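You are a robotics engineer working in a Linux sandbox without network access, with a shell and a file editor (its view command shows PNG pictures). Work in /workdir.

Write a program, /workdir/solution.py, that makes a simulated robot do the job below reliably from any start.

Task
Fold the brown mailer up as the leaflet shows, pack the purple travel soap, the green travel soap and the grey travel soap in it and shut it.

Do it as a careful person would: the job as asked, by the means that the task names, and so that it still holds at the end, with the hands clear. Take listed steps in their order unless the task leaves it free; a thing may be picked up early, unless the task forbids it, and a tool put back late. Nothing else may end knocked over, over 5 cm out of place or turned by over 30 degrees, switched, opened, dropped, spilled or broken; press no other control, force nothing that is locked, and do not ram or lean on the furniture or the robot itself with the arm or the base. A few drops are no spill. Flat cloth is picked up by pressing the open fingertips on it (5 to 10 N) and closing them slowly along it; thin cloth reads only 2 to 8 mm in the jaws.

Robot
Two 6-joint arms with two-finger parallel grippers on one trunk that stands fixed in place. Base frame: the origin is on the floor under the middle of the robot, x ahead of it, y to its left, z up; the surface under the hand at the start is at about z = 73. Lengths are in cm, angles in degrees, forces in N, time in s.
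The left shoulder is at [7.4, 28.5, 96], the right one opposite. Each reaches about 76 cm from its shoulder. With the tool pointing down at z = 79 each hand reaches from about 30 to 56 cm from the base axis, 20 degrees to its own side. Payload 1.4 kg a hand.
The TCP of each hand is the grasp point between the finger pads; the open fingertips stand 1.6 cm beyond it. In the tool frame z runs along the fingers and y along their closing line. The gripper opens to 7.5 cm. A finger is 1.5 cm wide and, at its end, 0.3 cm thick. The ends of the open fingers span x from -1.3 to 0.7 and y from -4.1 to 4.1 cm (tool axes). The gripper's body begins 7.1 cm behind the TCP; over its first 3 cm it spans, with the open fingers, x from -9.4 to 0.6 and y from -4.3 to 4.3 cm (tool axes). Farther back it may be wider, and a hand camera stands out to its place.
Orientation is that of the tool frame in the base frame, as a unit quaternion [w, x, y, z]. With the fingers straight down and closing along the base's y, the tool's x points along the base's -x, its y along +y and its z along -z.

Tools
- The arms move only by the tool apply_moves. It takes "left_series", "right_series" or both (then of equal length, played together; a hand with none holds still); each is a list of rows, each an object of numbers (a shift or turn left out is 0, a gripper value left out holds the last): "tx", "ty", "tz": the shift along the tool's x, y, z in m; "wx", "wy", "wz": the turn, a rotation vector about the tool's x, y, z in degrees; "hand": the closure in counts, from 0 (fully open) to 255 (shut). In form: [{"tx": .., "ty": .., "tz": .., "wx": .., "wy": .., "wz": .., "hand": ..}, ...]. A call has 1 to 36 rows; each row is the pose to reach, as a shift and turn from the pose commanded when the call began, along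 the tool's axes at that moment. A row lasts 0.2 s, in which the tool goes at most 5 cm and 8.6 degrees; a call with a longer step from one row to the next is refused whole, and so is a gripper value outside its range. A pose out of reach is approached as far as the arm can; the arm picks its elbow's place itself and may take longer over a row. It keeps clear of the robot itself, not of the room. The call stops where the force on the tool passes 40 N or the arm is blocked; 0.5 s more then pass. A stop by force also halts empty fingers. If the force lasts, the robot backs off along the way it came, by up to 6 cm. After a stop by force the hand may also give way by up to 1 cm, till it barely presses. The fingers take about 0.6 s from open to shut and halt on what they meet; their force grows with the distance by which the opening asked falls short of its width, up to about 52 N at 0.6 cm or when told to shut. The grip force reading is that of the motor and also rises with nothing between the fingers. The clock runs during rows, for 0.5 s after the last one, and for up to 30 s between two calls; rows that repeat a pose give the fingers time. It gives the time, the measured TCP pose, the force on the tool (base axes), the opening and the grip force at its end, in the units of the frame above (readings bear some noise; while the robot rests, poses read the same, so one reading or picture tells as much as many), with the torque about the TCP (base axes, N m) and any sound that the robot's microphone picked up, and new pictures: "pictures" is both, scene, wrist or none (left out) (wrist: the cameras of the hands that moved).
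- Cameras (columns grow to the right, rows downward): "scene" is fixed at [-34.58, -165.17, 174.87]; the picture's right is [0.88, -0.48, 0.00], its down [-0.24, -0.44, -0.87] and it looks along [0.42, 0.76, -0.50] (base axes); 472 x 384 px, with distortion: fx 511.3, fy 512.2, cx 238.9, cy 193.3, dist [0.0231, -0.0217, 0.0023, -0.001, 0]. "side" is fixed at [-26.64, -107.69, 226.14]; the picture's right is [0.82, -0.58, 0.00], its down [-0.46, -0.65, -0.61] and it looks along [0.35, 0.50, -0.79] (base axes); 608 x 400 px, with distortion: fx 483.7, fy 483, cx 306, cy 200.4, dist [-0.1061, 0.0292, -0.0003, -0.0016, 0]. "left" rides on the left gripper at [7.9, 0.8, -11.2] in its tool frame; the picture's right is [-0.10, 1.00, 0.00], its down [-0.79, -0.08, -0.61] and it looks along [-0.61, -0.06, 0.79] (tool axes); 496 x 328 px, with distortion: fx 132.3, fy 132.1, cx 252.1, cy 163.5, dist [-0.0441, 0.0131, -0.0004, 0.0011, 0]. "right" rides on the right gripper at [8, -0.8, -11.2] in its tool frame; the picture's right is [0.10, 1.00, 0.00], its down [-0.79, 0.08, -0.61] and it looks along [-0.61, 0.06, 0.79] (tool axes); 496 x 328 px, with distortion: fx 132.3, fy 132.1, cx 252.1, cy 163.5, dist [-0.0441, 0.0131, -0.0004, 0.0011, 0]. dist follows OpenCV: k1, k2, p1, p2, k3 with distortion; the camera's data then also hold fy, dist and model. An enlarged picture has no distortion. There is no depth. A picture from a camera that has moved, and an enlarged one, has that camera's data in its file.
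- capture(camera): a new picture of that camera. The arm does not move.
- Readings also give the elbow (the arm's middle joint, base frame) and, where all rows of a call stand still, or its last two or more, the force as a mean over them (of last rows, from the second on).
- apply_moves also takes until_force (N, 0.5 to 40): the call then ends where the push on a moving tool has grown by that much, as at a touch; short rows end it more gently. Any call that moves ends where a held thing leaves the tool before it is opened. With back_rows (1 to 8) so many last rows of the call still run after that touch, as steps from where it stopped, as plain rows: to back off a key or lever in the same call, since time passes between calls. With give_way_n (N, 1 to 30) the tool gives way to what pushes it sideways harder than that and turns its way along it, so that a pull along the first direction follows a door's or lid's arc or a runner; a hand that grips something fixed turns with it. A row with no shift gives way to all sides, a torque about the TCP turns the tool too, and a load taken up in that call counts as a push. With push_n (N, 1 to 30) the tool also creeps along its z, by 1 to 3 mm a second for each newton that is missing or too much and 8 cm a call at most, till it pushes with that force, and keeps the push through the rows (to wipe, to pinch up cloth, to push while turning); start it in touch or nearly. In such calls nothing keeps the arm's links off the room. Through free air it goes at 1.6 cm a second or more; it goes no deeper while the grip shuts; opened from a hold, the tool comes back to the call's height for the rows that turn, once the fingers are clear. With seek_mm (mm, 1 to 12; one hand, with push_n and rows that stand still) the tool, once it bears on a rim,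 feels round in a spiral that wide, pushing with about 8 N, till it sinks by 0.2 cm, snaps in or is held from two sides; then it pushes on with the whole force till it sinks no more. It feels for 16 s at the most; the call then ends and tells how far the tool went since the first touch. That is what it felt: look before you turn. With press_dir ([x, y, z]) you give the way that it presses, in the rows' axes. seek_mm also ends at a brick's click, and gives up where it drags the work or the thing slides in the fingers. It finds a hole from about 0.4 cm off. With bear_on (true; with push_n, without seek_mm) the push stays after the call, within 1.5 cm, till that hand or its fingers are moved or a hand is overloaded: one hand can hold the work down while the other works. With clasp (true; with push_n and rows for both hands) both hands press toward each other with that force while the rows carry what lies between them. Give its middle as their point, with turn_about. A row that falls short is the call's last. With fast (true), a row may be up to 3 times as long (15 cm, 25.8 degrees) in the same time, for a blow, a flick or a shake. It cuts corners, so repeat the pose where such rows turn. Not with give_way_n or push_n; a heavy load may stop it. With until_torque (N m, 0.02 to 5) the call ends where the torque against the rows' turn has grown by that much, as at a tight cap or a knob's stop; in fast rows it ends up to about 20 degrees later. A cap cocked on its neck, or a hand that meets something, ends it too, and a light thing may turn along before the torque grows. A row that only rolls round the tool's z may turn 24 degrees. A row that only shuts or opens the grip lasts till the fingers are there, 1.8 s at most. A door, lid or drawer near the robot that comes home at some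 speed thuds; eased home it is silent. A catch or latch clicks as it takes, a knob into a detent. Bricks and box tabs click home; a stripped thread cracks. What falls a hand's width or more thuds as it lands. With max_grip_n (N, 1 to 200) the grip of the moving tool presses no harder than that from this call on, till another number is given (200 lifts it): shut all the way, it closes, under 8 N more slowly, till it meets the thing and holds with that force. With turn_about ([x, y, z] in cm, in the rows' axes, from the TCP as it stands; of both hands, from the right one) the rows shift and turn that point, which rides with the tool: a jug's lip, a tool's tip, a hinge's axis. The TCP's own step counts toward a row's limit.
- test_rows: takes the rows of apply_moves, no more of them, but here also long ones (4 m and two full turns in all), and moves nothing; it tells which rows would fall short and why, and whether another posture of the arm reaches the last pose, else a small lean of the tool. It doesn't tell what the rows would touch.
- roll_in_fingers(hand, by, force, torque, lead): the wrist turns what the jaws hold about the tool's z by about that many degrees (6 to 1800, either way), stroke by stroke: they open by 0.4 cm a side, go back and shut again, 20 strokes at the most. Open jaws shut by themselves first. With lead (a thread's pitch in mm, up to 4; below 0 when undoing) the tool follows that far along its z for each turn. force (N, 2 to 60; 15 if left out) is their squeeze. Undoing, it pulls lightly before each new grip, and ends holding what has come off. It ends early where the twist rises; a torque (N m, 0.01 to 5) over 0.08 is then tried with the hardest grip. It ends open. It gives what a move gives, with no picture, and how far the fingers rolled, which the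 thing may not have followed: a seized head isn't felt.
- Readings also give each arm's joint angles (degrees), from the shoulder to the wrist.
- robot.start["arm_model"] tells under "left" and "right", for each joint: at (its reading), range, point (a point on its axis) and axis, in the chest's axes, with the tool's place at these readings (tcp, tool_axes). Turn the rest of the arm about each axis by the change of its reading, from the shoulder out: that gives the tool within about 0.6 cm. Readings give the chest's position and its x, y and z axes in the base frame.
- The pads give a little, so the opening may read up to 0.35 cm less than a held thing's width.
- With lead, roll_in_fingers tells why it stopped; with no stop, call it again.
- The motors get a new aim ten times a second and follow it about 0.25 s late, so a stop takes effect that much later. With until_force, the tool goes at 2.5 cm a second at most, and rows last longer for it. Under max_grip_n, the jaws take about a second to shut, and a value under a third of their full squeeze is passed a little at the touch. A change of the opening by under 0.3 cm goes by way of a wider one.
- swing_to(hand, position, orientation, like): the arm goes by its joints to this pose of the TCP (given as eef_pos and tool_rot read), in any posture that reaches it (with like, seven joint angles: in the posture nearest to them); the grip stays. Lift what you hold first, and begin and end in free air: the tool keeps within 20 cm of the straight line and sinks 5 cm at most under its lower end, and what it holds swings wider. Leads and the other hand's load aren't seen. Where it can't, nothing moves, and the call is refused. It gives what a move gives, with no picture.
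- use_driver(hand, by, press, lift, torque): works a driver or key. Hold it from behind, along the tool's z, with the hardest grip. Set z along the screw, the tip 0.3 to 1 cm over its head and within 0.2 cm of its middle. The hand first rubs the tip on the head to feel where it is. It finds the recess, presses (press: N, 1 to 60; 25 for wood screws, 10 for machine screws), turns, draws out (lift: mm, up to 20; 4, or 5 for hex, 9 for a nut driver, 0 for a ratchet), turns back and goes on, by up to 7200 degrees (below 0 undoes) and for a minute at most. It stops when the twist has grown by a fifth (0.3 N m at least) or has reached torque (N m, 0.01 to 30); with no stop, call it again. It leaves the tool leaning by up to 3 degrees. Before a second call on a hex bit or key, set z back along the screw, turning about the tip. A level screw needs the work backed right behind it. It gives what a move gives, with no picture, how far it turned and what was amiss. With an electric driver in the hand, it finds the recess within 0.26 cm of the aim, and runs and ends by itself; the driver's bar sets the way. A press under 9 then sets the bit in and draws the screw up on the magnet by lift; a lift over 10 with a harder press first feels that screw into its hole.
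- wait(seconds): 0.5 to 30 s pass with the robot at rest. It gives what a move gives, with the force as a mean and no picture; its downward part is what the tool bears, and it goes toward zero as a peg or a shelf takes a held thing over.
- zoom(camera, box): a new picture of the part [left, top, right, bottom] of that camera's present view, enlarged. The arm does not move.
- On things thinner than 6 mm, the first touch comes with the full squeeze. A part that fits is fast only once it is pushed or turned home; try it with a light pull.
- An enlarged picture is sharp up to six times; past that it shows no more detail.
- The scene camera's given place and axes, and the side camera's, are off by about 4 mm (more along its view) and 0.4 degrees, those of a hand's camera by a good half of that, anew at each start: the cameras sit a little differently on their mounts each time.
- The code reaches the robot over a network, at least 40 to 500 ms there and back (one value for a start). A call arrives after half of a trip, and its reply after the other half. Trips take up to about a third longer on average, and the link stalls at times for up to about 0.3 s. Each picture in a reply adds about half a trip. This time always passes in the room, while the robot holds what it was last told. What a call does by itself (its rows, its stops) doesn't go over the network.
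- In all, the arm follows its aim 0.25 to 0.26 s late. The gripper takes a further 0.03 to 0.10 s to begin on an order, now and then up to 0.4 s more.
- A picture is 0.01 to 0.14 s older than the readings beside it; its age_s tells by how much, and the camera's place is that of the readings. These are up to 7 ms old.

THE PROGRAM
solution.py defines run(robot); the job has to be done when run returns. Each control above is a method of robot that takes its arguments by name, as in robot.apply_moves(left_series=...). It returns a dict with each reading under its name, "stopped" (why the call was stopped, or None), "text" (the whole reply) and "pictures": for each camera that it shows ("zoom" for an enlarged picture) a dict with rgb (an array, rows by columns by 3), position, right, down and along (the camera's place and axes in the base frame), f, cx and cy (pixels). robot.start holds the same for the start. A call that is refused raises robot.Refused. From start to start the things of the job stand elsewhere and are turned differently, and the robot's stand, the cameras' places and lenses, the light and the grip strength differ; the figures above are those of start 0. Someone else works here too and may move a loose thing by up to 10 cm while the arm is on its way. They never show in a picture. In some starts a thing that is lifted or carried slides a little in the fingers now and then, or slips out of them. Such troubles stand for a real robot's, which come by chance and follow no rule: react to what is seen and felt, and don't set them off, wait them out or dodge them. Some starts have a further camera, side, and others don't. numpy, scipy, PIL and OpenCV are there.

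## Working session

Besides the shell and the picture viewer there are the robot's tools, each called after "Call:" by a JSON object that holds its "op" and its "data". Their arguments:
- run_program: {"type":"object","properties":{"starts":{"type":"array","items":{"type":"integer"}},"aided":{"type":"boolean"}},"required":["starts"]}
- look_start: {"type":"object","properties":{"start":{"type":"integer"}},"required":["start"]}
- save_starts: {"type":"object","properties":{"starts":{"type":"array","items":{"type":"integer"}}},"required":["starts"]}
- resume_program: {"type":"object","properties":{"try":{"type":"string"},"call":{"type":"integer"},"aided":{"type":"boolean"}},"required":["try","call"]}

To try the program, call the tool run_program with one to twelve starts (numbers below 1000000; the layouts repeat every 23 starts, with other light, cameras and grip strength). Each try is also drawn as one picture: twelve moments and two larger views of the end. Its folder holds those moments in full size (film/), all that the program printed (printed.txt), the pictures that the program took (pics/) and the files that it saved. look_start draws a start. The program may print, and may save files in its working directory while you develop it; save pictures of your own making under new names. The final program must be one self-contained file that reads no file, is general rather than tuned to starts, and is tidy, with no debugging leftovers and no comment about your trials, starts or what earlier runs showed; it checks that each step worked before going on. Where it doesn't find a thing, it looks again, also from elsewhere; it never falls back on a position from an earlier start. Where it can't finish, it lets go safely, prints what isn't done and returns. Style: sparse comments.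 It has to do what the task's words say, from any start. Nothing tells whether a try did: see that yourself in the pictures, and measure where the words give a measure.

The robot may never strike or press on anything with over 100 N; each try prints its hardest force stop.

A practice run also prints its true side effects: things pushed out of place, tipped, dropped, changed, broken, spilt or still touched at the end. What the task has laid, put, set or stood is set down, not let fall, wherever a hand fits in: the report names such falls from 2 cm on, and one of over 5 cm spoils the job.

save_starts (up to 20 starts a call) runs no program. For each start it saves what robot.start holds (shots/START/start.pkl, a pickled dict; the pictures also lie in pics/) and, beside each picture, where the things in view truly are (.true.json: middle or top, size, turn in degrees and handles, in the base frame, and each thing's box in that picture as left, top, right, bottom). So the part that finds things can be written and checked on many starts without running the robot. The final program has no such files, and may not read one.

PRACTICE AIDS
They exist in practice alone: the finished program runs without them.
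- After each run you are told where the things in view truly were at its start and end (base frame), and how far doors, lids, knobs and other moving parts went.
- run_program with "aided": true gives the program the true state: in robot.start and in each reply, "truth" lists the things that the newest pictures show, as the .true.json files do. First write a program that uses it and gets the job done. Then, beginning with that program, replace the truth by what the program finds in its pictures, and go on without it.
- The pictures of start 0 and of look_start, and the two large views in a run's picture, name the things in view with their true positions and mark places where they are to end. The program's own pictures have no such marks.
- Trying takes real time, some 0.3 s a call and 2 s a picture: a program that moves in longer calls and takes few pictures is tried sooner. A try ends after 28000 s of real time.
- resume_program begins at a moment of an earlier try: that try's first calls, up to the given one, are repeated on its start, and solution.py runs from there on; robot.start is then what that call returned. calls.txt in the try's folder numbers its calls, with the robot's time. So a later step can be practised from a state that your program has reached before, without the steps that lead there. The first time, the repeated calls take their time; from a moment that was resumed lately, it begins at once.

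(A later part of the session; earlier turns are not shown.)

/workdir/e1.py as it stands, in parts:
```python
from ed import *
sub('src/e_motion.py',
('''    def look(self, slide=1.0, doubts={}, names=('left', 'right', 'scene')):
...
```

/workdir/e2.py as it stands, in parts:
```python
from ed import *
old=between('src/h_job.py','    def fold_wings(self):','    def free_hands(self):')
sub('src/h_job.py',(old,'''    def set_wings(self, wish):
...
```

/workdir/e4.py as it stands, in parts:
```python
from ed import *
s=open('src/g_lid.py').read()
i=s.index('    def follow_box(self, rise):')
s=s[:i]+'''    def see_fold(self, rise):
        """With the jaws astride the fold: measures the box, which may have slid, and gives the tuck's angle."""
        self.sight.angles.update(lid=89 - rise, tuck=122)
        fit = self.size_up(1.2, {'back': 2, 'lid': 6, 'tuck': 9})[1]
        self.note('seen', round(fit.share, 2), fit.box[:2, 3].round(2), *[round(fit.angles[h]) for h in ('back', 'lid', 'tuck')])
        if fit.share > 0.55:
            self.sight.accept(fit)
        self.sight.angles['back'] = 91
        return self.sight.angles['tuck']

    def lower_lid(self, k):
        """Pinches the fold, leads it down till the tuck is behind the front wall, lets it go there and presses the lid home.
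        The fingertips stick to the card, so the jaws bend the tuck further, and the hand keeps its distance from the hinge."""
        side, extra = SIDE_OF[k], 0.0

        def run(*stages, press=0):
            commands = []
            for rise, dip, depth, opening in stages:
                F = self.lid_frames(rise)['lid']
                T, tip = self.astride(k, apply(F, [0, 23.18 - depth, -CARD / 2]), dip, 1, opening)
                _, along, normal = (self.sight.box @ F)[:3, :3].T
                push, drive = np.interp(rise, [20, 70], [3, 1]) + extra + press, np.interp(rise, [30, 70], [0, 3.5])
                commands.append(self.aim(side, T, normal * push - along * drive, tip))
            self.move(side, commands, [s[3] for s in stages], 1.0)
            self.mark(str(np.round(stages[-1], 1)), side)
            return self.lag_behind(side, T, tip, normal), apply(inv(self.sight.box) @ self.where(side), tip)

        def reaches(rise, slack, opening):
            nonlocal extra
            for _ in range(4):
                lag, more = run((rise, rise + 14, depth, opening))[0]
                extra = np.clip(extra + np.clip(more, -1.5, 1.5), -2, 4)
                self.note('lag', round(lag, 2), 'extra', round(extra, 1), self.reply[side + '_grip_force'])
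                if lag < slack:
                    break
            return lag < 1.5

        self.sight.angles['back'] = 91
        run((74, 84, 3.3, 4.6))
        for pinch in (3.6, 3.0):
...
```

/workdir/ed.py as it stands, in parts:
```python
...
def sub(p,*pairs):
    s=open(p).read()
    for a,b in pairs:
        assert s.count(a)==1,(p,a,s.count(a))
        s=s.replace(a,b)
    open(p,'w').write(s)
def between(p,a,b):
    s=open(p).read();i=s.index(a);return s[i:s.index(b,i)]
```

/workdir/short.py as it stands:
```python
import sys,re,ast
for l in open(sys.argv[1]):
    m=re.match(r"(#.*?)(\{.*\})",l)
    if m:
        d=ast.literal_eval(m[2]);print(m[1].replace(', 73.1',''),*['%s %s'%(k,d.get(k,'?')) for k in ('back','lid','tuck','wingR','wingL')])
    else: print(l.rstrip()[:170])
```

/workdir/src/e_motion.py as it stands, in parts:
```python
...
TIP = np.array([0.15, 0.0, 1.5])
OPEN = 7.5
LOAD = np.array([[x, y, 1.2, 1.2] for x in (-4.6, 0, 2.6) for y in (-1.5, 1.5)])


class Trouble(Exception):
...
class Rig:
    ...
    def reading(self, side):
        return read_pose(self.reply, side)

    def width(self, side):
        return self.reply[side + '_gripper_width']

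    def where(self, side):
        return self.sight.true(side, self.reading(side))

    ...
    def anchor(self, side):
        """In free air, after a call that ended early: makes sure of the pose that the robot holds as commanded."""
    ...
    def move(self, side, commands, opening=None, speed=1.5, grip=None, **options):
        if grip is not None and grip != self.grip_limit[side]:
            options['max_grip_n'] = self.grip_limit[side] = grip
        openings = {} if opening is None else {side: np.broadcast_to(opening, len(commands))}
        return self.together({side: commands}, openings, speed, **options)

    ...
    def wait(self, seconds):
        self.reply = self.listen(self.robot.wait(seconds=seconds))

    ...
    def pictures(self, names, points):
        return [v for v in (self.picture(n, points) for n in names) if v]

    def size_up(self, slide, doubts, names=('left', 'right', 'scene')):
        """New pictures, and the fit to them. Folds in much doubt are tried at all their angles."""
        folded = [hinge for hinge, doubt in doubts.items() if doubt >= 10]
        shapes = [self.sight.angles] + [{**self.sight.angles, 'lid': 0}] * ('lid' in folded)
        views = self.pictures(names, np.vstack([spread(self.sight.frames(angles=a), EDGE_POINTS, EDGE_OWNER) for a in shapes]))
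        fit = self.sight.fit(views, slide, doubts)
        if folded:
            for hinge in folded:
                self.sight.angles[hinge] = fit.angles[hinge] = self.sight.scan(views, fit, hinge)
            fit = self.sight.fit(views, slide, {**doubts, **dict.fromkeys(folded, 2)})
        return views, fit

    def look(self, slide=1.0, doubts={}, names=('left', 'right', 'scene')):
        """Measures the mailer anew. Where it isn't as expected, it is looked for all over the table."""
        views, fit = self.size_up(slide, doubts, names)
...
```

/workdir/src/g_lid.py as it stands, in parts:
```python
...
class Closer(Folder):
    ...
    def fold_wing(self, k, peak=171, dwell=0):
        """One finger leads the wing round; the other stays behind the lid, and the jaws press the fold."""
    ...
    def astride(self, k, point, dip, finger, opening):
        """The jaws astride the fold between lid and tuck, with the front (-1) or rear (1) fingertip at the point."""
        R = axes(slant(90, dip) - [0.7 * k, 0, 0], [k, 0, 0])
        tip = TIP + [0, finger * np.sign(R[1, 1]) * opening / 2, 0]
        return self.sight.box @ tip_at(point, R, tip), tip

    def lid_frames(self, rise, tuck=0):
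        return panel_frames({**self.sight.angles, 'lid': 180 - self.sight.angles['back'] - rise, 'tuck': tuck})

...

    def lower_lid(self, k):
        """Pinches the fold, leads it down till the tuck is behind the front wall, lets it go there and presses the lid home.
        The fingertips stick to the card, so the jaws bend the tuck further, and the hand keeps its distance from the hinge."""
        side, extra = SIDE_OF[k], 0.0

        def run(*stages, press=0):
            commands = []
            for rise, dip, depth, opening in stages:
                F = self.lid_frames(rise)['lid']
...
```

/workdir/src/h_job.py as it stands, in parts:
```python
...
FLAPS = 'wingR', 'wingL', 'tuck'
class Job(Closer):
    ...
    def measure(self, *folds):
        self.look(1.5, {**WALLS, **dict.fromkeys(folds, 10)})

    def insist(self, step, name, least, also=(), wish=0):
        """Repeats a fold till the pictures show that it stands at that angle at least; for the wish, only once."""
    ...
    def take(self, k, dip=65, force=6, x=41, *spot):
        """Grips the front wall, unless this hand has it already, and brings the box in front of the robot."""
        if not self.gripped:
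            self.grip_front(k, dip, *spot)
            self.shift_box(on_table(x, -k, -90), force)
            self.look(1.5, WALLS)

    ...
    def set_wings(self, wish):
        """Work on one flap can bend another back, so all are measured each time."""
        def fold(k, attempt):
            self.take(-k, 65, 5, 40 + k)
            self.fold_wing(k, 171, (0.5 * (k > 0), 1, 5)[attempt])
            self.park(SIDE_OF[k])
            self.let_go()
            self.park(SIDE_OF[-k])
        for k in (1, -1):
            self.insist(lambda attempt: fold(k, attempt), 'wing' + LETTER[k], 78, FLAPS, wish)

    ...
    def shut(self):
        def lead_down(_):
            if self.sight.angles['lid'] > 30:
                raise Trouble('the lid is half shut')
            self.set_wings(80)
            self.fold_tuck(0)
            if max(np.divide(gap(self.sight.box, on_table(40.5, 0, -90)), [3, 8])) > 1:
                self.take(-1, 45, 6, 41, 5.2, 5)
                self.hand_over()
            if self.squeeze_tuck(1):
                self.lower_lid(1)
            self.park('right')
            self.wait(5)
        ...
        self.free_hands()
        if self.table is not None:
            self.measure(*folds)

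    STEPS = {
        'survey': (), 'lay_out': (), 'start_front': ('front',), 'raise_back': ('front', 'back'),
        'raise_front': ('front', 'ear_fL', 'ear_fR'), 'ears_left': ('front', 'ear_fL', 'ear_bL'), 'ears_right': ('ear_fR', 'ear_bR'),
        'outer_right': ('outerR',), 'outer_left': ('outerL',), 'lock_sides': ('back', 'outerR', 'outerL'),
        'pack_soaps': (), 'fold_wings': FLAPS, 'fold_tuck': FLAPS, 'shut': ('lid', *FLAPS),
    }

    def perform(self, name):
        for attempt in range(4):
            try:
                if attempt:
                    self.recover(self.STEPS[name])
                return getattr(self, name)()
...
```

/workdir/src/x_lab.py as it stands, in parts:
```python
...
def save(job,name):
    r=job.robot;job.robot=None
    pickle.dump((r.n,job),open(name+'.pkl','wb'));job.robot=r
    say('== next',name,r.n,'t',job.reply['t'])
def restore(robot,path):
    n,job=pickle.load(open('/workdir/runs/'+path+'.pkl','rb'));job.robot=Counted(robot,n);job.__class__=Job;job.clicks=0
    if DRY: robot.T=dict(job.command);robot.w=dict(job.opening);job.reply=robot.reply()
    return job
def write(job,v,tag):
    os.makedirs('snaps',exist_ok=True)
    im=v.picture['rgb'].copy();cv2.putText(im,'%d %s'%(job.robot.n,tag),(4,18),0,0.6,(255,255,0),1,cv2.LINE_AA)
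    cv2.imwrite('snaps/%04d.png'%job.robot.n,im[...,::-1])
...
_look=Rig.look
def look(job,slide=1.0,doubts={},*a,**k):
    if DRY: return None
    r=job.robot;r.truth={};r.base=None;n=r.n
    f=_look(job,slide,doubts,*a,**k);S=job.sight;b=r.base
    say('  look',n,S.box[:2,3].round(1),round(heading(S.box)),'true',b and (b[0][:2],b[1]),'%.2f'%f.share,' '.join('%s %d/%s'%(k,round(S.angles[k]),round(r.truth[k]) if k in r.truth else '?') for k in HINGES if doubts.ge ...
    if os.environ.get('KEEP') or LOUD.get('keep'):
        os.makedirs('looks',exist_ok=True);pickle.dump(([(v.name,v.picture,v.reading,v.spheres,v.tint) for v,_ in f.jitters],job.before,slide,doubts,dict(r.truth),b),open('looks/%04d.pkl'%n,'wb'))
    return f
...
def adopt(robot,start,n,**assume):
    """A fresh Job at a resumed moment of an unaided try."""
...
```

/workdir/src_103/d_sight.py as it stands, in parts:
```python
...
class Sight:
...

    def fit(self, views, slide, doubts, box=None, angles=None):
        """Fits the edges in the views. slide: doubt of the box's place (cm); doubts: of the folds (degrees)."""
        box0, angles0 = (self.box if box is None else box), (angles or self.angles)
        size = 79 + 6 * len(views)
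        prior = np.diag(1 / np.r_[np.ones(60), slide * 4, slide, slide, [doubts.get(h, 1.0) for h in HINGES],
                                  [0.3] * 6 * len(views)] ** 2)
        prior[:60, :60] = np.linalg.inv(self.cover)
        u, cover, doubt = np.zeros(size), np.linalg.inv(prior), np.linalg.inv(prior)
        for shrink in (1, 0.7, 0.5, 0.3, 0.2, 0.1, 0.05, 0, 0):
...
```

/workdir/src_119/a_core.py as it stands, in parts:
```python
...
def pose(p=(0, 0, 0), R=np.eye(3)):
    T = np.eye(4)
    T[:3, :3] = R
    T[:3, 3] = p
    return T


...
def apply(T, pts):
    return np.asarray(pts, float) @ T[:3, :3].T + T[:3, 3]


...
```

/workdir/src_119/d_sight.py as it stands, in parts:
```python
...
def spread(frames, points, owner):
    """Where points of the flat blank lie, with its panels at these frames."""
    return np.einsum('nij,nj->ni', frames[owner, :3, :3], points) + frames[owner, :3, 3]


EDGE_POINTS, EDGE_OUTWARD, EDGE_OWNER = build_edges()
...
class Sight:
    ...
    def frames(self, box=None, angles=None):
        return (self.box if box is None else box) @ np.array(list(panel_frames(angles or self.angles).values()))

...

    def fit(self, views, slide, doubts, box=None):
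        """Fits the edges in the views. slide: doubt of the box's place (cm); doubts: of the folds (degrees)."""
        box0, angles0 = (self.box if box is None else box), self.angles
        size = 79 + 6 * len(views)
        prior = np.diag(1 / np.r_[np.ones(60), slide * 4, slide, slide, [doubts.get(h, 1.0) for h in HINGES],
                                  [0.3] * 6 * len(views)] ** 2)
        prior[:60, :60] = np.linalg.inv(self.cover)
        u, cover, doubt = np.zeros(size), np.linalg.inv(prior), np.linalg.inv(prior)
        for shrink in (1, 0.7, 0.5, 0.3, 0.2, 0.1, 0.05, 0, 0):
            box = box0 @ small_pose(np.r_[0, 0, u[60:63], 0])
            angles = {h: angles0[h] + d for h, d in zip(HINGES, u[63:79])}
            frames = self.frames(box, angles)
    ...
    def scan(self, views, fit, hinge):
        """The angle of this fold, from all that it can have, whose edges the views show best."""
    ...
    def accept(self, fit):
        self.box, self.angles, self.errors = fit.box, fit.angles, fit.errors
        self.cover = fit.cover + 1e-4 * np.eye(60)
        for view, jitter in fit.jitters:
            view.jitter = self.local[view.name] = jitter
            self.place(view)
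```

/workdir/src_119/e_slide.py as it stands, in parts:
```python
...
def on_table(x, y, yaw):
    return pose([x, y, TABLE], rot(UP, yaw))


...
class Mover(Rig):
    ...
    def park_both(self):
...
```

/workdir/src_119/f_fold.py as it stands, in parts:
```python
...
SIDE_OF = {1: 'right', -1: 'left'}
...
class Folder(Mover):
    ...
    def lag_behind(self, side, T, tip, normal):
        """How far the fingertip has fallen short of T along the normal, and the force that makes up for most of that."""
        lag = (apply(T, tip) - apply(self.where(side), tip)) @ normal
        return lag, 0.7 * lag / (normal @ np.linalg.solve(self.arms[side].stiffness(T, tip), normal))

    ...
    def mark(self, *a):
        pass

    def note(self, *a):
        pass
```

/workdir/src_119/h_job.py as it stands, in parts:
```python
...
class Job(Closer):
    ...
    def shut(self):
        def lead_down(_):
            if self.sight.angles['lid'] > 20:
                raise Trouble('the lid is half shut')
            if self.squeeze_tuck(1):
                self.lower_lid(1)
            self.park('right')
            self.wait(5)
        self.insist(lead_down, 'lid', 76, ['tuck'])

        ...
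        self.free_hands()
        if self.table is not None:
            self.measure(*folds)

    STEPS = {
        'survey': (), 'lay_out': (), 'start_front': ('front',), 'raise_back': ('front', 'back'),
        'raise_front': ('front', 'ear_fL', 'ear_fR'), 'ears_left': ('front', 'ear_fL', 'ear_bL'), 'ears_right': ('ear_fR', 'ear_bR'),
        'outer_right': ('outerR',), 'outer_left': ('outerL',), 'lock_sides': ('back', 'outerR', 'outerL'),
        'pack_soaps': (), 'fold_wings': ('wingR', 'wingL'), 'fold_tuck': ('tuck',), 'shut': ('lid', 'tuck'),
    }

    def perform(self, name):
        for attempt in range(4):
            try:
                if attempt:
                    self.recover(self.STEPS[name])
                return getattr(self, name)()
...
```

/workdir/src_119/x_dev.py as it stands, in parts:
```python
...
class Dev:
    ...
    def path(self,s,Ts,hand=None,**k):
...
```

```bash
cd /workdir && cat > e5.py <<'E'
from ed import *
s=open('src_119/g_lid.py').read()
i=s.index('    def lower_lid(self, k):')
s=s[:i]+'''    def follow_box(self, rise):
        """With the jaws astride the fold: measures the box, which slides if a wing stops the tuck. Tells whether the fold is held."""
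        back = self.sight.angles['back']
        self.sight.angles.update(back=90, lid=90 - rise, tuck=120)
        fit = self.size_up(1.2, {'back': 2, 'lid': 6, 'tuck': 9})[1]
        self.note('seen', round(fit.share, 2), fit.box[:2, 3].round(2), *[round(fit.angles[h]) for h in ('back', 'lid', 'tuck')])
        if fit.share > 0.6:
            self.sight.accept(fit)
        self.sight.angles['back'] = back
        return self.sight.angles['tuck'] > 104

    def lower_lid(self, k):
        """Leads the squeezed fold down till the tuck is behind the front wall, lets it go there and presses the lid home."""
        side, extra = SIDE_OF[k], 0.0

        def run(*stages, press=0):
            nonlocal extra
            commands = []
            for rise, dip, opening in stages:
                F = self.lid_frames(rise)['lid']
                T, tip = self.astride(k, apply(F, [0, 19.9, 0]), dip, 1, opening)
                normal = self.sight.box[:3, :3] @ F[:3, 2]
                commands.append(self.aim(side, T, normal * (np.interp(rise, [30, 90], [3, 0.5]) + extra + press), tip))
            self.move(side, commands, [s[2] for s in stages], 1.0)
            lag, more = self.lag_behind(side, T, tip, normal)
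            extra = np.clip(extra + np.clip(more, -1.5, 1.5), -2, 4)
            self.note('lag', round(lag, 2), 'extra', round(extra, 1))
            self.mark(str(stages[-1]), side)
            return lag

        def reaches(rise, slack):
            for _ in range(4):
                lag = run((rise, rise + 16, 4.5))
                if lag < slack:
                    break
            return lag < 1.5 and (rise < 50 or self.follow_box(rise))

        self.follow_box(76)
        if all(reaches(*stage) for stage in ((65, 1), (52, 1), (40, 1), (31, 0.35))):
            self.sight.angles['back'] = 91
            run((28, 60, 4.4), (26, 70, 4.8), (24, 70, 6), (22, 70, OPEN))
            run((15, 66, OPEN), (8, 63, OPEN), (0, 60, OPEN), press=1)
            run((0, 60, OPEN), press=4)
            self.wait(15)
            self.sight.angles.update(lid=90, tuck=90)
        else:
            extra = -2.0
            run((65, 81, 4.5), (80, 84, 4.5), (80, 84, OPEN))
            self.sight.angles.update(lid=10, tuck=70)
        T = self.where(side)
        self.move(side, [self.aim(side, pose(h * UP) @ T) for h in (0, 2, 7, 13)])
'''
open('src/g_lid.py','w').write(s)
sub('src/h_job.py',("(0.5 * (k > 0), 1, 5)[attempt]","(0.5 * (k > 0), 0, 1.5)[attempt]"),
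("if max(np.divide(gap(self.sight.box, on_table(40.5, 0, -90)), [3, 8])) > 1:","if self.sight.angles['lid'] < 5 and max(np.divide(gap(self.sight.box, on_table(41, 0, -90)), [3.5, 10])) > 1:"))
E
python3 e5.py
```

```text
(no output)
```

Call:
{"op": "resume_program", "data": {"try": "130_start174", "call": 518, "aided": true}}

```text
start 174: the program ran to its end; ended at 948 s after 45 calls; force stops 0; side effects: none; picture: runs/133_start174/film.png
truly, at the start (base frame, cm): brown mailer middle [43.6, -9.1, 73.1], turned -125.0 degrees; travel soap middle [34.0, 43.9, 73.9], turned 54.0 degrees; brown mailer inside top [44.0, -9.3, 73.3], turned -125.0 degrees; travel soap middle [55.8, 27.7, 73.9], turned 133.0 degrees; travel soap middle [32.0, -37.5, 73.9], turned -107.0 degrees; brown mailer right front ear middle [29.2, -14.1, 73.2], turned to 0.0 degrees (shut 90.0, open 0.0); brown mailer left front ear middle [43.5, 6.1, 73.2], turned to 0.0 degrees (shut 90.0, open 0.0); brown mailer right outer wall middle [35.6, -20.6, 73.1], turned to 0.0 degrees (shut 90.0, open 0.0); brown mailer right wall top middle [33.3, -23.8, 73.1], turned to 0.0 degrees (shut 90.0, open 0.0); brown mailer front wall middle [36.3, -3.9, 73.1], turned to -0.0 degrees (shut 90.0, open 0.0); brown mailer right inner wall middle [31.0, -27.0, 73.1], turned to 0.0 degrees (shut 90.0, open 0.0); brown mailer right back ear middle [43.8, -24.4, 73.1], turned to 0.0 degrees (shut 90.0, open 0.0); brown mailer left inner wall middle [56.2, 8.8, 73.2], turned to 0.0 degrees (shut 90.0, open 0.0); brown mailer left outer wall middle [51.7, 2.3, 73.2], turned to 0.0 degrees (shut 90.0, open 0.0); brown mailer back wall middle [51.0, -14.3, 73.1], turned to 0.0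 degrees (shut 90.0, open 0.0); brown mailer right lid wing middle [51.4, -29.1, 73.1], turned to 0.0 degrees (shut 90.0, open 0.0)
truly, at the end (base frame, cm): brown mailer middle [42.2, 1.2, 73.1], turned -93.0 degrees; travel soap middle [42.0, 0.8, 76.0], turned 88.0 degrees; travel soap middle [42.4, 0.6, 77.8], turned 87.0 degrees; brown mailer left wall top middle [42.8, 11.2, 80.5], turned to 89.8 degrees (shut 90.0, open 0.0); brown mailer left front ear middle [39.7, 11.3, 76.7], turned to 89.5 degrees (shut 90.0, open 0.0); brown mailer right wall top middle [41.6, -8.8, 80.4], turned to 91.9 degrees (shut 90.0, open 0.0); brown mailer left outer wall middle [42.8, 11.5, 76.8], turned to 89.6 degrees (shut 90.0, open 0.0); brown mailer left inner wall middle [42.8, 10.8, 76.9], turned to 89.6 degrees (shut 90.0, open 0.0); brown mailer left lid wing middle [42.9, 10.1, 77.5], turned to 95.6 degrees (shut 90.0, open 0.0); brown mailer right front ear middle [38.6, -8.7, 76.7], turned to 89.5 degrees (shut 90.0, open 0.0); brown mailer right outer wall middle [41.6, -9.2, 76.8], turned to 89.6 degrees (shut 90.0, open 0.0); brown mailer right inner wall middle [41.6, -8.5, 76.8], turned to 87.5 degrees (shut 90.0, open 0.0); brown mailer right lid wing middle [41.9, -8.1, 77.5], turned to 89.5 degrees (shut 90.0, open 0.0); brown mailer lid middle [42.2, 1.2, 80.2], turned to 91.6 degrees (shut 90.0, open 0.0); brown mailer front wall middle [36.8, 1.5, 76.8], turned to 89.2 degrees (shut 90.0, open 0.0); brown mailer tuck flap middle [37.1, 1.5, 76.7], turned to 88.0 degrees (shut 90.0, open 0.0)
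truly, parts that move: brown mailer right front ear turns from 90 (shut) to 0 (open) degrees: 0 at the start, 0 to 89.5 on the way, 89.5 at the end; brown mailer left front ear turns from 90 (shut) to 0 (open) degrees: 0 at the start, 0 to 89.5 on the way, 89.5 at the end; brown mailer right outer wall turns from 90 (shut) to 0 (open) degrees: 0 at the start, 0 to 89.6 on the way, 89.6 at the end; brown mailer right wall top turns from 90 (shut) to 0 (open) degrees: 0 at the start, 0 to 92 on the way, 91.9 at the end; brown mailer front wall turns from 90 (shut) to 0 (open) degrees: -0 at the start, -0 to 91 on the way, 89.2 at the end; brown mailer right inner wall turns from 90 (shut) to 0 (open) degrees: 0 at the start, 0 to 87.5 on the way, 87.5 at the end; brown mailer right back ear turns from 90 (shut) to 0 (open) degrees: 0 at the start, 0 to 89.5 on the way, 89.5 at the end; brown mailer left inner wall turns from 90 (shut) to 0 (open) degrees: 0 at the start, 0 to 89.6 on the way, 89.6 at the end
```

```bash
cd /workdir && python3 short.py $(ls -d runs/*_start174 | tail -1)/log.txt | tail -n +10
cat > solution.py <<'E'
import sys; sys.path.insert(0,'/workdir/src')
from x_lab import *
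def run(robot):
    LOUD.update(mark=False,note=False)
    j=adopt(robot,173,489)
    save(j,'shut')
    LOUD.update(mark=True,note=True)
    j.perform('shut');j.mark('end')
E
```

```text
      lag -0.05 extra 0.2
# 529 squeeze 104 ([40.5, 0.8], -92.0, 0)  back 89 lid 14 tuck 114 wingR 90 wingL 96
      tip [ 0.2  -0.1  15.78] F [-1.3  1.6 -5.6] w 6.77
      lag 0.0 extra 0.2
# 531 squeeze 120 ([41.9, 1.2], -93.0, 0)  back 88 lid 13 tuck 115 wingR 90 wingL 96
      tip [-0.19  1.5  15.83] F [-1.9  2.7 -6.5] w 4.46
      seen 0.92 [40.91  1.12] 89 12 113
      lag 0.41 extra 0.3
# 536 (65, 81, 4.5) ([41.9, 1.2], -93.0, 0)  back 89 lid 20 tuck 115 wingR 90 wingL 96
      tip [-0.52  0.58 15.24] F [-2.7  1.9 -6.9] w 4.52
      seen 0.9 [40.79  1.11] 89 20 113
      lag -0.48 extra -0.0
# 541 (52, 68, 4.5) ([41.9, 1.2], -93.0, 0)  back 89 lid 42 tuck 115 wingR 90 wingL 96
      tip [-0.54 -1.35 12.8 ] F [-2.1  2.1 -5.4] w 4.52
      seen 0.93 [40.88  1.1 ] 90 41 112
      lag -0.59 extra -0.4
# 546 (40, 56, 4.5) ([42.0, 1.2], -93.0, 0)  back 89 lid 56 tuck 115 wingR 90 wingL 96
      tip [-0.63 -2.31 11.01] F [-1.2  2.6 -4.9] w 4.52
      lag -0.47 extra -0.7
# 548 (31, 47, 4.5) ([42.1, 1.2], -93.0, 0)  back 89 lid 65 tuck 114 wingR 90 wingL 96
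      tip [-0.54 -2.58  9.69] F [-0.1  1.7 -2.8] w 4.52
   ! 549 apply_moves stopped in row 1 (right hand): the held thing left the tool; the commanded pose is now the measured one
      lag -0.12 extra -0.8
# 551 (22, 70, 7.5) ([42.2, 1.2], -93.0, 0)  back 91 lid 73 tuck 104 wingR 90 wingL 96
      tip [ 0.26 -4.69  8.77] F [ 0.4 -2.1 -0.8] w 7.51
      lag 0.26 extra -0.6
# 553 (0, 60, 7.5) ([42.2, 1.2], -93.0, 0)  back 91 lid 92 tuck 88 wingR 90 wingL 96
      tip [ 0.25 -5.04  5.96] F [-2.4  1.5 -6.3] w 7.51
      lag 0.11 extra -0.4
# 555 (0, 60, 7.5) ([42.2, 1.2], -93.0, 0)  back 91 lid 92 tuck 88 wingR 90 wingL 96
      tip [ 0.26 -5.17  5.82] F [-2.1  1.1 -9.4] w 7.51
  look 559 [41.1  1.2] -93 true ([42.2, 1.2], -93.0) 0.95 front 87/? back 90/? lid 87/92 tuck 86/? wingR 88/90 wingL 19/96
# 563 end ([42.2, 1.2], -93.0, 0)  back ? lid ? tuck ? wingR 90 wingL 96
```

Call:
{"op": "resume_program", "data": {"try": "120_start173", "call": 489, "aided": true}}

```text
start 173: the program ran to its end; ended at 1030 s after 109 calls; force stops 0; side effects: none; picture: runs/134_start173/film.png
truly, at the start (base frame, cm): brown mailer middle [31.4, -3.3, 73.1], turned -85.0 degrees; travel soap middle [35.5, 29.4, 73.9], turned -77.0 degrees; brown mailer inside top [31.8, -3.3, 73.3], turned -85.0 degrees; travel soap middle [56.3, 36.0, 73.9], turned -108.0 degrees; travel soap middle [31.0, -41.8, 73.9], turned 31.0 degrees; brown mailer right outer wall middle [32.6, -17.3, 73.1], turned to -0.0 degrees (shut 90.0, open 0.0); brown mailer back wall middle [40.4, -2.5, 73.1], turned to -0.0 degrees (shut 90.0, open 0.0); brown mailer right back ear middle [41.3, -14.9, 73.1], turned to 0.0 degrees (shut 90.0, open 0.0); brown mailer front wall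 middle [22.4, -4.1, 73.1], turned to -0.0 degrees (shut 90.0, open 0.0); brown mailer right front ear middle [23.6, -16.4, 73.1], turned to -0.0 degrees (shut 90.0, open 0.0); brown mailer right wall top middle [32.9, -21.2, 73.1], turned to 0.0 degrees (shut 90.0, open 0.0); brown mailer right inner wall middle [33.3, -25.1, 73.1], turned to 0.0 degrees (shut 90.0, open 0.0); brown mailer left front ear middle [21.5, 8.3, 73.1], turned to -0.0 degrees (shut 90.0, open 0.0); brown mailer left outer wall middle [30.2, 10.6, 73.1], turned to -0.0 degrees (shut 90.0, open 0.0); brown mailer left wall top middle [29.9, 14.6, 73.1], turned to 0.0 degrees (shut 90.0, open 0.0); brown mailer left inner wall middle [29.6, 18.5, 73.1], turned to 0.0 degrees (shut 90.0, open 0.0)
truly, at the end (base frame, cm): brown mailer middle [43.7, 1.6, 73.1], turned -87.0 degrees; travel soap middle [43.4, 1.3, 74.2], turned 93.0 degrees; travel soap middle [43.5, 1.0, 76.0], turned 93.0 degrees; travel soap middle [43.4, 1.9, 77.8], turned 92.0 degrees; brown mailer left wall top middle [43.2, 11.6, 80.5], turned to 90.3 degrees (shut 90.0, open 0.0); brown mailer left front ear middle [40.2, 11.5, 76.7], turned to 89.5 degrees (shut 90.0, open 0.0); brown mailer left outer wall middle [43.2, 12.0, 76.8], turned to 89.6 degrees (shut 90.0, open 0.0); brown mailer left inner wall middle [43.3, 11.3, 76.9], turned to 89.1 degrees (shut 90.0, open 0.0); brown mailer left lid wing middle [43.5, 10.7, 77.5], turned to 93.8 degrees (shut 90.0, open 0.0); brown mailer right wall top middle [44.1, -8.4, 80.4], turned to 92.2 degrees (shut 90.0, open 0.0); brown mailer right front ear middle [41.1, -8.5, 76.7], turned to 89.5 degrees (shut 90.0, open 0.0); brown mailer right outer wall middle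 [44.2, -8.7, 76.8], turned to 89.6 degrees (shut 90.0, open 0.0); brown mailer right inner wall middle [44.1, -8.0, 76.8], turned to 87.2 degrees (shut 90.0, open 0.0); brown mailer right lid wing middle [44.3, -7.3, 77.5], turned to 96.1 degrees (shut 90.0, open 0.0); brown mailer lid middle [43.7, 1.6, 80.2], turned to 91.5 degrees (shut 90.0, open 0.0); brown mailer front wall middle [38.2, 1.4, 76.8], turned to 89.2 degrees (shut 90.0, open 0.0)
truly, parts that move: brown mailer right outer wall turns from 90 (shut) to 0 (open) degrees: -0 at the start, -0 to 89.6 on the way, 89.6 at the end; brown mailer back wall turns from 90 (shut) to 0 (open) degrees: -0 at the start, -0 to 91.1 on the way, 91 at the end; brown mailer right back ear turns from 90 (shut) to 0 (open) degrees: 0 at the start, 0 to 89.5 on the way, 89.5 at the end; brown mailer front wall turns from 90 (shut) to 0 (open) degrees: -0 at the start, -0 to 91.1 on the way, 89.2 at the end; brown mailer right front ear turns from 90 (shut) to 0 (open) degrees: -0 at the start, -0 to 89.5 on the way, 89.5 at the end; brown mailer right wall top turns from 90 (shut) to 0 (open) degrees: 0 at the start, 0 to 92.4 on the way, 92.2 at the end; brown mailer right inner wall turns from 90 (shut) to 0 (open) degrees: 0 at the start, 0 to 87.2 on the way, 87.2 at the end; brown mailer left front ear turns from 90 (shut) to 0 (open) degrees: -0 at the start, -0 to 89.5 on the way, 89.5 at the end
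```

```bash
cd /workdir && python3 short.py $(ls -d runs/*_start173 | tail -1)/log.txt
```

```text
adopt ([40.0, 0.8, 73.1], -92.0, 0) {'tuck': 46.6, 'wingR': 73.8, 'lid': -3.2, 'topR': 92.4, 'wingL': 93.9, 'innerR': 87.0, 'outerR': 89.6, 'ear_fR': 89.5, 'front': 91.0,
  look 510 [39.9  0.6] -92 true ([40.0, 0.8], -92.0) 0.93 front 88/91 back 87/? lid -5/-3 tuck 48/47 wingR 74/74 wingL 94/94
  look 514 [39.9  0.7] -93 true ([40.0, 0.8], -92.0) 0.92 front 89/91 back 87/86 lid -3/-3 tuck 46/47 wingR 74/74 wingL 95/94
== next shut 517 t 903.6
   ! 518 apply_moves left hand out of reach, approached as far as the arm can: row 20 (row 20: the arm would meet the other arm; short by 1.6 cm and 3.0 degrees)
TROUBLE shut 518 Trouble('the left arm was stopped on its way') ['shut', 'insist', 'lead_down', 'set_wings', 'insist', '<lambda>', 'fold', 'take', 'grip_front', 'travel']
# 519 trouble ([40.0, 0.8], -92.0, 0)  back 86 lid -3 tuck 47 wingR 74 wingL 94
  look 527 [39.9  0.7] -92 true ([40.0, 0.8], -92.0) 0.95 front 88/91 back 88/? lid -5/-3 tuck 47/47 wingR 74/74 wingL 95/94
  look 536 [40.1  0.6] -92 true ([40.2, 0.7], -92.0) 0.82 front 91/91 back 86/86 tuck 48/55
# 547 off ([40.9, 1.2], -88.0, 0)  back 87 lid -7 tuck 41 wingR 96 wingL 94
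      tip [14.6   4.02 13.34] F [ 0.8 -0.8  0.1] w 4.52
  look 551 [40.8  1.1] -89 true ([40.9, 1.2], -88.0) 0.93 front 88/91 back 88/? tuck 41/41 wingR 97/96 wingL 94/94
      lag 0.01 extra 0.0
# 559 squeeze 52 ([40.9, 1.2], -88.0, 0)  back 87 lid 7 tuck 59 wingR 96 wingL 94
      tip [ 0.11  1.69 20.71] F [-0.3 -0.5 -1.1] w 7.52
      lag -0.04 extra -0.0
# 561 squeeze 64 ([40.9, 1.2], -88.0, 0)  back 90 lid 16 tuck 71 wingR 96 wingL 94
      tip [ 0.07 -1.46 18.67] F [-0.2 -0.3 -2.3] w 7.52
      lag -0.17 extra -0.4
# 563 squeeze 88 ([40.9, 1.2], -88.0, 0)  back 90 lid 23 tuck 98 wingR 96 wingL 94
      tip [ 0.19 -2.09 15.91] F [-0.6  0.9 -4.1] w 7.52
      lag -0.1 extra -0.6
# 565 squeeze 104 ([40.9, 1.2], -88.0, 0)  back 90 lid 15 tuck 114 wingR 96 wingL 94
      tip [ 0.19 -1.25 15.1 ] F [-1.2  1.8 -4.6] w 6.8
      lag -0.37 extra -1.2
# 567 squeeze 120 ([42.7, 1.5], -88.0, 0)  back 90 lid 17 tuck 114 wingR 96 wingL 94
      tip [-0.13  0.61 15.01] F [-1.   1.8 -4.3] w 4.52
      seen 0.89 [42.47  1.45] 90 16 112
      lag 0.14 extra 0.1
# 572 (65, 81, 4.5) ([42.7, 1.5], -88.0, 0)  back 90 lid 21 tuck 114 wingR 96 wingL 94
      tip [-0.23  0.11 14.94] F [-2.4  1.6 -6. ] w 4.52
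      seen 0.92 [42.43  1.48] 90 20 113
      lag -0.75 extra -0.4
# 577 (52, 68, 4.5) ([43.1, 1.6], -87.0, 0)  back 91 lid 44 tuck 114 wingR 96 wingL 94
      tip [-0.19 -1.6  12.28] F [-0.6  0.7 -3.3] w 4.4
      seen 0.9 [42.85  1.77] 91 43 110
      lag -1.01 extra -1.0
# 582 (40, 56, 4.5) ([43.7, 1.7], -87.0, 0)  back 91 lid 59 tuck 110 wingR 96 wingL 94
      tip [-0.11 -2.61 10.47] F [-1.2  2.  -3.6] w 4.48
      lag -0.99 extra -1.6
# 584 (31, 47, 4.5) ([43.7, 1.7], -87.0, 0)  back 91 lid 68 tuck 109 wingR 96 wingL 94
      tip [-0.15 -2.98  9.16] F [-0.2  1.6 -2.1] w 4.52
      lag 0.19 extra -1.5
# 586 (22, 70, 7.5) ([43.7, 1.7], -87.0, 0)  back 91 lid 71 tuck 105 wingR 96 wingL 94
      tip [ 0.19 -4.51  9.04] F [-0.5 -0.5 -1.7] w 7.44
      lag 1.32 extra -0.3
# 588 (0, 60, 7.5) ([43.7, 1.7], -87.0, 0)  back 91 lid 81 tuck 98 wingR 96 wingL 94
      tip [-0.32 -4.15  6.93] F [-1.6  1.  -5.4] w 7.48
      lag 0.06 extra -0.2
# 590 (0, 60, 7.5) ([43.7, 1.6], -87.0, 0)  back 91 lid 92 tuck 88 wingR 96 wingL 94
      tip [ 0.11 -5.    5.75] F [-0.2 -1.1 -6.8] w 7.48
  look 594 [43.4  1.7] -88 true ([43.7, 1.6], -87.0) 0.95 front 87/89 back 91/? lid 86/92 tuck 86/88 wingR 96/96 wingL 93/94
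# 598 end ([43.7, 1.6], -87.0, 0)  back ? lid 92 tuck ? wingR 96 wingL 94
```

```bash
cd /workdir && cat > e6.py <<'E'
from ed import *
sub('src/h_job.py',
('''        """Work on one flap can bend another back, so all are measured each time."""
        def fold(k, attempt):
            self.take(-k, 65, 5, 40 + k)
            self.fold_wing(k, 171, (0.5 * (k > 0), 0, 1.5)[attempt])
''','''        """A wing that leans out lands on the side wall, one that leans in stops the tuck. Work on one can bend the other back."""
        def fold(k, attempt):
            first = k > 0 and self.sight.angles['wingR'] < 45
            self.take(-k, 65, 5, 40 + k)
            self.fold_wing(k, 171, 1.5 if attempt == 2 else 0.5 * first)
'''),
('''            self.set_wings(80)
''','''            if min(self.sight.angles['wingR'], self.sight.angles['wingL']) <= 80:
                self.park_both()
                self.set_wings(80)
'''))
E
python3 e6.py
cat > solution.py <<'E'
import sys; sys.path.insert(0,'/workdir/src')
from x_lab import *
def run(robot):
    j=restore(robot,'130_start174/shut');j.robot.n=547;j.reply=robot.start
    for side in SIDES:
        j.command[side]=j.reading(side);j.opening[side]=min(OPEN,j.width(side));j.anchor(side)
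    for box in ((39.5,0.8,-92),(36,12,-60)):
        j.sight.box=on_table(*box);j.sight.angles.update(lid=90,tuck=90,back=91)
        j.measure('lid',*FLAPS)
    LOUD.update(stop=True)
    j.perform('shut');j.mark('end')
E
sed -n '544,550p' runs/132_start174/calls.txt
```

```text
544 910.2 s apply_moves
545 910.3 s zoom
546 913.1 s apply_moves
547 916.6 s apply_moves
548 922.1 s wait
549 922.2 s zoom
550 922.3 s zoom
```

Call:
{"op": "resume_program", "data": {"try": "132_start174", "call": 548, "aided": true}}

```text
start 174: the program crashed; ended at 935 s after 16 calls; force stops 0; side effects: none; picture: runs/135_start174/film.png
truly, at the start (base frame, cm): brown mailer middle [43.6, -9.1, 73.1], turned -125.0 degrees; travel soap middle [34.0, 43.9, 73.9], turned 54.0 degrees; brown mailer inside top [44.0, -9.3, 73.3], turned -125.0 degrees; travel soap middle [55.8, 27.7, 73.9], turned 133.0 degrees; travel soap middle [32.0, -37.5, 73.9], turned -107.0 degrees; brown mailer right front ear middle [29.2, -14.1, 73.2], turned to 0.0 degrees (shut 90.0, open 0.0); brown mailer left front ear middle [43.5, 6.1, 73.2], turned to 0.0 degrees (shut 90.0, open 0.0); brown mailer right outer wall middle [35.6, -20.6, 73.1], turned to 0.0 degrees (shut 90.0, open 0.0); brown mailer right wall top middle [33.3, -23.8, 73.1], turned to 0.0 degrees (shut 90.0, open 0.0); brown mailer front wall middle [36.3, -3.9, 73.1], turned to -0.0 degrees (shut 90.0, open 0.0); brown mailer right inner wall middle [31.0, -27.0, 73.1], turned to 0.0 degrees (shut 90.0, open 0.0); brown mailer right back ear middle [43.8, -24.4, 73.1], turned to 0.0 degrees (shut 90.0, open 0.0); brown mailer left inner wall middle [56.2, 8.8, 73.2], turned to 0.0 degrees (shut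 90.0, open 0.0); brown mailer left outer wall middle [51.7, 2.3, 73.2], turned to 0.0 degrees (shut 90.0, open 0.0); brown mailer back wall middle [51.0, -14.3, 73.1], turned to 0.0 degrees (shut 90.0, open 0.0); brown mailer right lid wing middle [51.4, -29.1, 73.1], turned to 0.0 degrees (shut 90.0, open 0.0)
truly, at the end (base frame, cm): brown mailer middle [45.2, 0.6, 73.1], turned -90.0 degrees; travel soap middle [44.9, 0.1, 77.8], turned 89.0 degrees; brown mailer left lid wing middle [46.1, 9.6, 84.4], turned to 95.5 degrees (shut 90.0, open 0.0); brown mailer left wall top middle [45.2, 10.6, 80.5], turned to 89.7 degrees (shut 90.0, open 0.0); brown mailer right lid wing middle [46.2, -8.6, 84.4], turned to 89.5 degrees (shut 90.0, open 0.0); brown mailer right wall top middle [45.3, -9.4, 80.4], turned to 91.8 degrees (shut 90.0, open 0.0); brown mailer left front ear middle [42.3, 10.6, 76.6], turned to 89.5 degrees (shut 90.0, open 0.0); brown mailer left outer wall middle [45.2, 11.0, 76.8], turned to 89.6 degrees (shut 90.0, open 0.0); brown mailer right front ear middle [42.3, -9.4, 76.6], turned to 89.5 degrees (shut 90.0, open 0.0); brown mailer left inner wall middle [45.2, 10.2, 76.9], turned to 89.7 degrees (shut 90.0, open 0.0); brown mailer right outer wall middle [45.3, -9.7, 76.8], turned to 89.6 degrees (shut 90.0, open 0.0); brown mailer right inner wall middle [45.3, -9.0, 76.8], turned to 87.6 degrees (shut 90.0, open 0.0); brown mailer tuck flap middle [43.6, 0.6, 90.4], turned to 66.7 degrees (shut 90.0, open 0.0); brown mailer lid middle [48.7, 0.6, 85.4], turned to 19.2 degrees (shut 90.0, open 0.0); brown mailer front wall middle [39.9, 0.6, 76.8], turned to 90.9 degrees (shut 90.0, open 0.0); brown mailer back wall middle [50.6,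 0.6, 76.8], turned to 91.0 degrees (shut 90.0, open 0.0)
truly, parts that move: brown mailer right front ear turns from 90 (shut) to 0 (open) degrees: 0 at the start, 0 to 89.5 on the way, 89.5 at the end; brown mailer left front ear turns from 90 (shut) to 0 (open) degrees: 0 at the start, 0 to 89.5 on the way, 89.5 at the end; brown mailer right outer wall turns from 90 (shut) to 0 (open) degrees: 0 at the start, 0 to 89.6 on the way, 89.6 at the end; brown mailer right wall top turns from 90 (shut) to 0 (open) degrees: 0 at the start, 0 to 92 on the way, 91.8 at the end; brown mailer front wall turns from 90 (shut) to 0 (open) degrees: -0 at the start, -0 to 91 on the way, 90.9 at the end; brown mailer right inner wall turns from 90 (shut) to 0 (open) degrees: 0 at the start, 0 to 87.6 on the way, 87.6 at the end; brown mailer right back ear turns from 90 (shut) to 0 (open) degrees: 0 at the start, 0 to 0 on the way, 0 at the end; brown mailer left inner wall turns from 90 (shut) to 0 (open) degrees: 0 at the start, 0 to 89.7 on the way, 89.7 at the end
Traceback (most recent call last):
  File "solution.py", line 11, in run
    j.perform('shut');j.mark('end')
    ~~~~~~~~~^^^^^^^^
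  File "/workdir/src/h_job.py", line 287, in perform
    self.report(name, trouble)
    ~~~~~~~~~~~^^^^^^^^^^^^^^^
  File "/workdir/src/x_lab.py", line 92, in _report
    if LOUD.get('stop'): raise e
                         ^^^^^^^
  File "/workdir/src/h_job.py", line 285, in perform
    return getattr(self, name)()
           ~~~~~~~~~~~~~~~~~~~^^
  File "/workdir/src/h_job.py", line 256, in shut
    self.insist(lead_down, 'lid', 76, FLAPS)
    ~~~~~~~~~~~^^^^^^^^^^^^^^^^^^^^^^^^^^^^^
  File "/workdir/src/h_job.py", line 21, in insist
    step(attempt)
    ~~~~^^^^^^^^^
  File "/workdir/src/h_job.py", line 244, in lead_down
    raise Trouble('the lid is half shut')
e_motion.Trouble: the lid is half shut
```

```bash
cd /workdir && python3 short.py $(ls -d runs/*_start174 | tail -1)/log.txt
```

```text
  look 549 [44.4  0.4] -90 true ([45.2, 0.6], -90.0) 0.81 front 87/? back 102/? lid 1/19 tuck 76/67 wingR 90/90 wingL -18/96
  look 552 [44.4  0.5] -90 true ([45.2, 0.6], -90.0) 0.69 front 87/91 back 84/91 lid 60/19 tuck 96/67 wingR -34/90 wingL -33/96
TROUBLE shut 562 Trouble('the lid is half shut') ['shut', 'insist', 'lead_down']
# 563 trouble ([45.2, 0.6], -90.0, 0)  back 91 lid 19 tuck 67 wingR 90 wingL 96
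```

```bash
cd /workdir && cat > e7.py <<'E'
from ed import *
old=between('src/e_motion.py','    def size_up(','    def look(')
sub('src/e_motion.py',(old,'''    def size_up(self, slide, doubts, names=('left', 'right', 'scene')):
        """New pictures, and the fit to them. Folds in much doubt are tried at all their angles."""
        folded, shapes = [hinge for hinge, doubt in doubts.items() if doubt >= 10], [self.sight.angles]
        if 'lid' in folded:
            folded, shapes = [], [{**shapes[0], 'back': 89, 'lid': lid, 'tuck': tuck} for lid, tuck in LID_SHAPES]
        views = self.pictures(names, np.vstack([spread(self.sight.frames(angles=a), EDGE_POINTS, EDGE_OWNER) for a in shapes]))
        fit = max((self.sight.fit(views, slide, doubts, angles=a) for a in shapes), key=lambda f: f.good)
        if folded:
            for hinge in folded:
                self.sight.angles[hinge] = fit.angles[hinge] = self.sight.scan(views, fit, hinge)
            fit = self.sight.fit(views, slide, {**doubts, **dict.fromkeys(folded, 2)})
        return views, fit

'''),
("OPEN = 7.5\n","OPEN = 7.5\nLID_SHAPES = (0, 55), (20, 60), (40, 60), (60, 60), (90, 90)\n"))
sub('src/d_sight.py',("def fit(self, views, slide, doubts, box=None):","def fit(self, views, slide, doubts, box=None, angles=None):"),
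("(self.box if box is None else box), self.angles\n","(self.box if box is None else box), angles or self.angles\n"))
sub('src/h_job.py',("        def lead_down(_):\n","        def lead_down(attempt):\n"),
("""raise Trouble('the lid is half shut')
""","""raise Trouble('the lid is half shut')
            if attempt:
                self.measure('wingR', 'wingL')
"""),
("self.insist(lead_down, 'lid', 76, FLAPS)","self.insist(lead_down, 'lid', 76, ['tuck'])"),
("'shut': ('lid', *FLAPS),","'shut': ('lid', 'tuck'),"))
E
python3 e7.py; sed -i "s/j.measure('lid',\*FLAPS)/j.measure('lid','tuck')/" solution.py; sed -i "s/j.measure('lid',\*FLAPS)/j.measure(*FLAPS)/g" src/x_lab.py
```

```text
(no output)
```

Call:
{"op": "resume_program", "data": {"try": "132_start174", "call": 548, "aided": true}}

```text
start 174: the program ran to its end; ended at 986 s after 58 calls; force stops 0; side effects: none; picture: runs/136_start174/film.png
truly, at the start (base frame, cm): brown mailer middle [43.6, -9.1, 73.1], turned -125.0 degrees; travel soap middle [34.0, 43.9, 73.9], turned 54.0 degrees; brown mailer inside top [44.0, -9.3, 73.3], turned -125.0 degrees; travel soap middle [55.8, 27.7, 73.9], turned 133.0 degrees; travel soap middle [32.0, -37.5, 73.9], turned -107.0 degrees; brown mailer right front ear middle [29.2, -14.1, 73.2], turned to 0.0 degrees (shut 90.0, open 0.0); brown mailer left front ear middle [43.5, 6.1, 73.2], turned to 0.0 degrees (shut 90.0, open 0.0); brown mailer right outer wall middle [35.6, -20.6, 73.1], turned to 0.0 degrees (shut 90.0, open 0.0); brown mailer right wall top middle [33.3, -23.8, 73.1], turned to 0.0 degrees (shut 90.0, open 0.0); brown mailer front wall middle [36.3, -3.9, 73.1], turned to -0.0 degrees (shut 90.0, open 0.0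); brown mailer right inner wall middle [31.0, -27.0, 73.1], turned to 0.0 degrees (shut 90.0, open 0.0); brown mailer right back ear middle [43.8, -24.4, 73.1], turned to 0.0 degrees (shut 90.0, open 0.0); brown mailer left inner wall middle [56.2, 8.8, 73.2], turned to 0.0 degrees (shut 90.0, open 0.0); brown mailer left outer wall middle [51.7, 2.3, 73.2], turned to 0.0 degrees (shut 90.0, open 0.0); brown mailer back wall middle [51.0, -14.3, 73.1], turned to 0.0 degrees (shut 90.0, open 0.0); brown mailer right lid wing middle [51.4, -29.1, 73.1], turned to 0.0 degrees (shut 90.0, open 0.0)
truly, at the end (base frame, cm): brown mailer middle [48.3, 0.8, 73.1], turned -91.0 degrees; travel soap middle [47.9, 0.3, 77.8], turned 89.0 degrees; brown mailer left wall top middle [48.4, 10.9, 80.5], turned to 89.7 degrees (shut 90.0, open 0.0); brown mailer left front ear middle [45.4, 10.9, 76.7], turned to 89.5 degrees (shut 90.0, open 0.0); brown mailer right wall top middle [48.3, -9.2, 80.4], turned to 91.8 degrees (shut 90.0, open 0.0); brown mailer right front ear middle [45.2, -9.1, 76.7], turned to 89.5 degrees (shut 90.0, open 0.0); brown mailer left outer wall middle [48.4, 11.2, 76.8], turned to 89.6 degrees (shut 90.0, open 0.0); brown mailer right outer wall middle [48.3, -9.5, 76.8], turned to 89.6 degrees (shut 90.0, open 0.0); brown mailer left lid wing middle [48.6, 9.8, 77.5], turned to 95.5 degrees (shut 90.0, open 0.0); brown mailer right inner wall middle [48.3, -8.8, 76.8], turned to 87.6 degrees (shut 90.0, open 0.0); brown mailer right lid wing middle [48.5, -8.4, 77.5], turned to 89.4 degrees (shut 90.0, open 0.0); brown mailer front wall middle [42.9, 0.9, 76.8], turned to 89.2 degrees (shut 90.0, open 0.0); brown mailer tuck flap middle [43.2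, 0.9, 76.7], turned to 88.2 degrees (shut 90.0, open 0.0); brown mailer lid middle [48.4, 0.8, 80.2], turned to 91.5 degrees (shut 90.0, open 0.0); brown mailer back wall middle [53.7, 0.8, 76.8], turned to 91.0 degrees (shut 90.0, open 0.0)
truly, parts that move: brown mailer right front ear turns from 90 (shut) to 0 (open) degrees: 0 at the start, 0 to 89.5 on the way, 89.5 at the end; brown mailer left front ear turns from 90 (shut) to 0 (open) degrees: 0 at the start, 0 to 89.5 on the way, 89.5 at the end; brown mailer right outer wall turns from 90 (shut) to 0 (open) degrees: 0 at the start, 0 to 89.6 on the way, 89.6 at the end; brown mailer right wall top turns from 90 (shut) to 0 (open) degrees: 0 at the start, 0 to 91.8 on the way, 91.8 at the end; brown mailer front wall turns from 90 (shut) to 0 (open) degrees: -0 at the start, -0 to 90.9 on the way, 89.2 at the end; brown mailer right inner wall turns from 90 (shut) to 0 (open) degrees: 0 at the start, 0 to 87.6 on the way, 87.6 at the end; brown mailer right back ear turns from 90 (shut) to 0 (open) degrees: 0 at the start, 0 to 0 on the way, 0 at the end; brown mailer left inner wall turns from 90 (shut) to 0 (open) degrees: 0 at the start, 0 to 89.8 on the way, 89.8 at the end
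```

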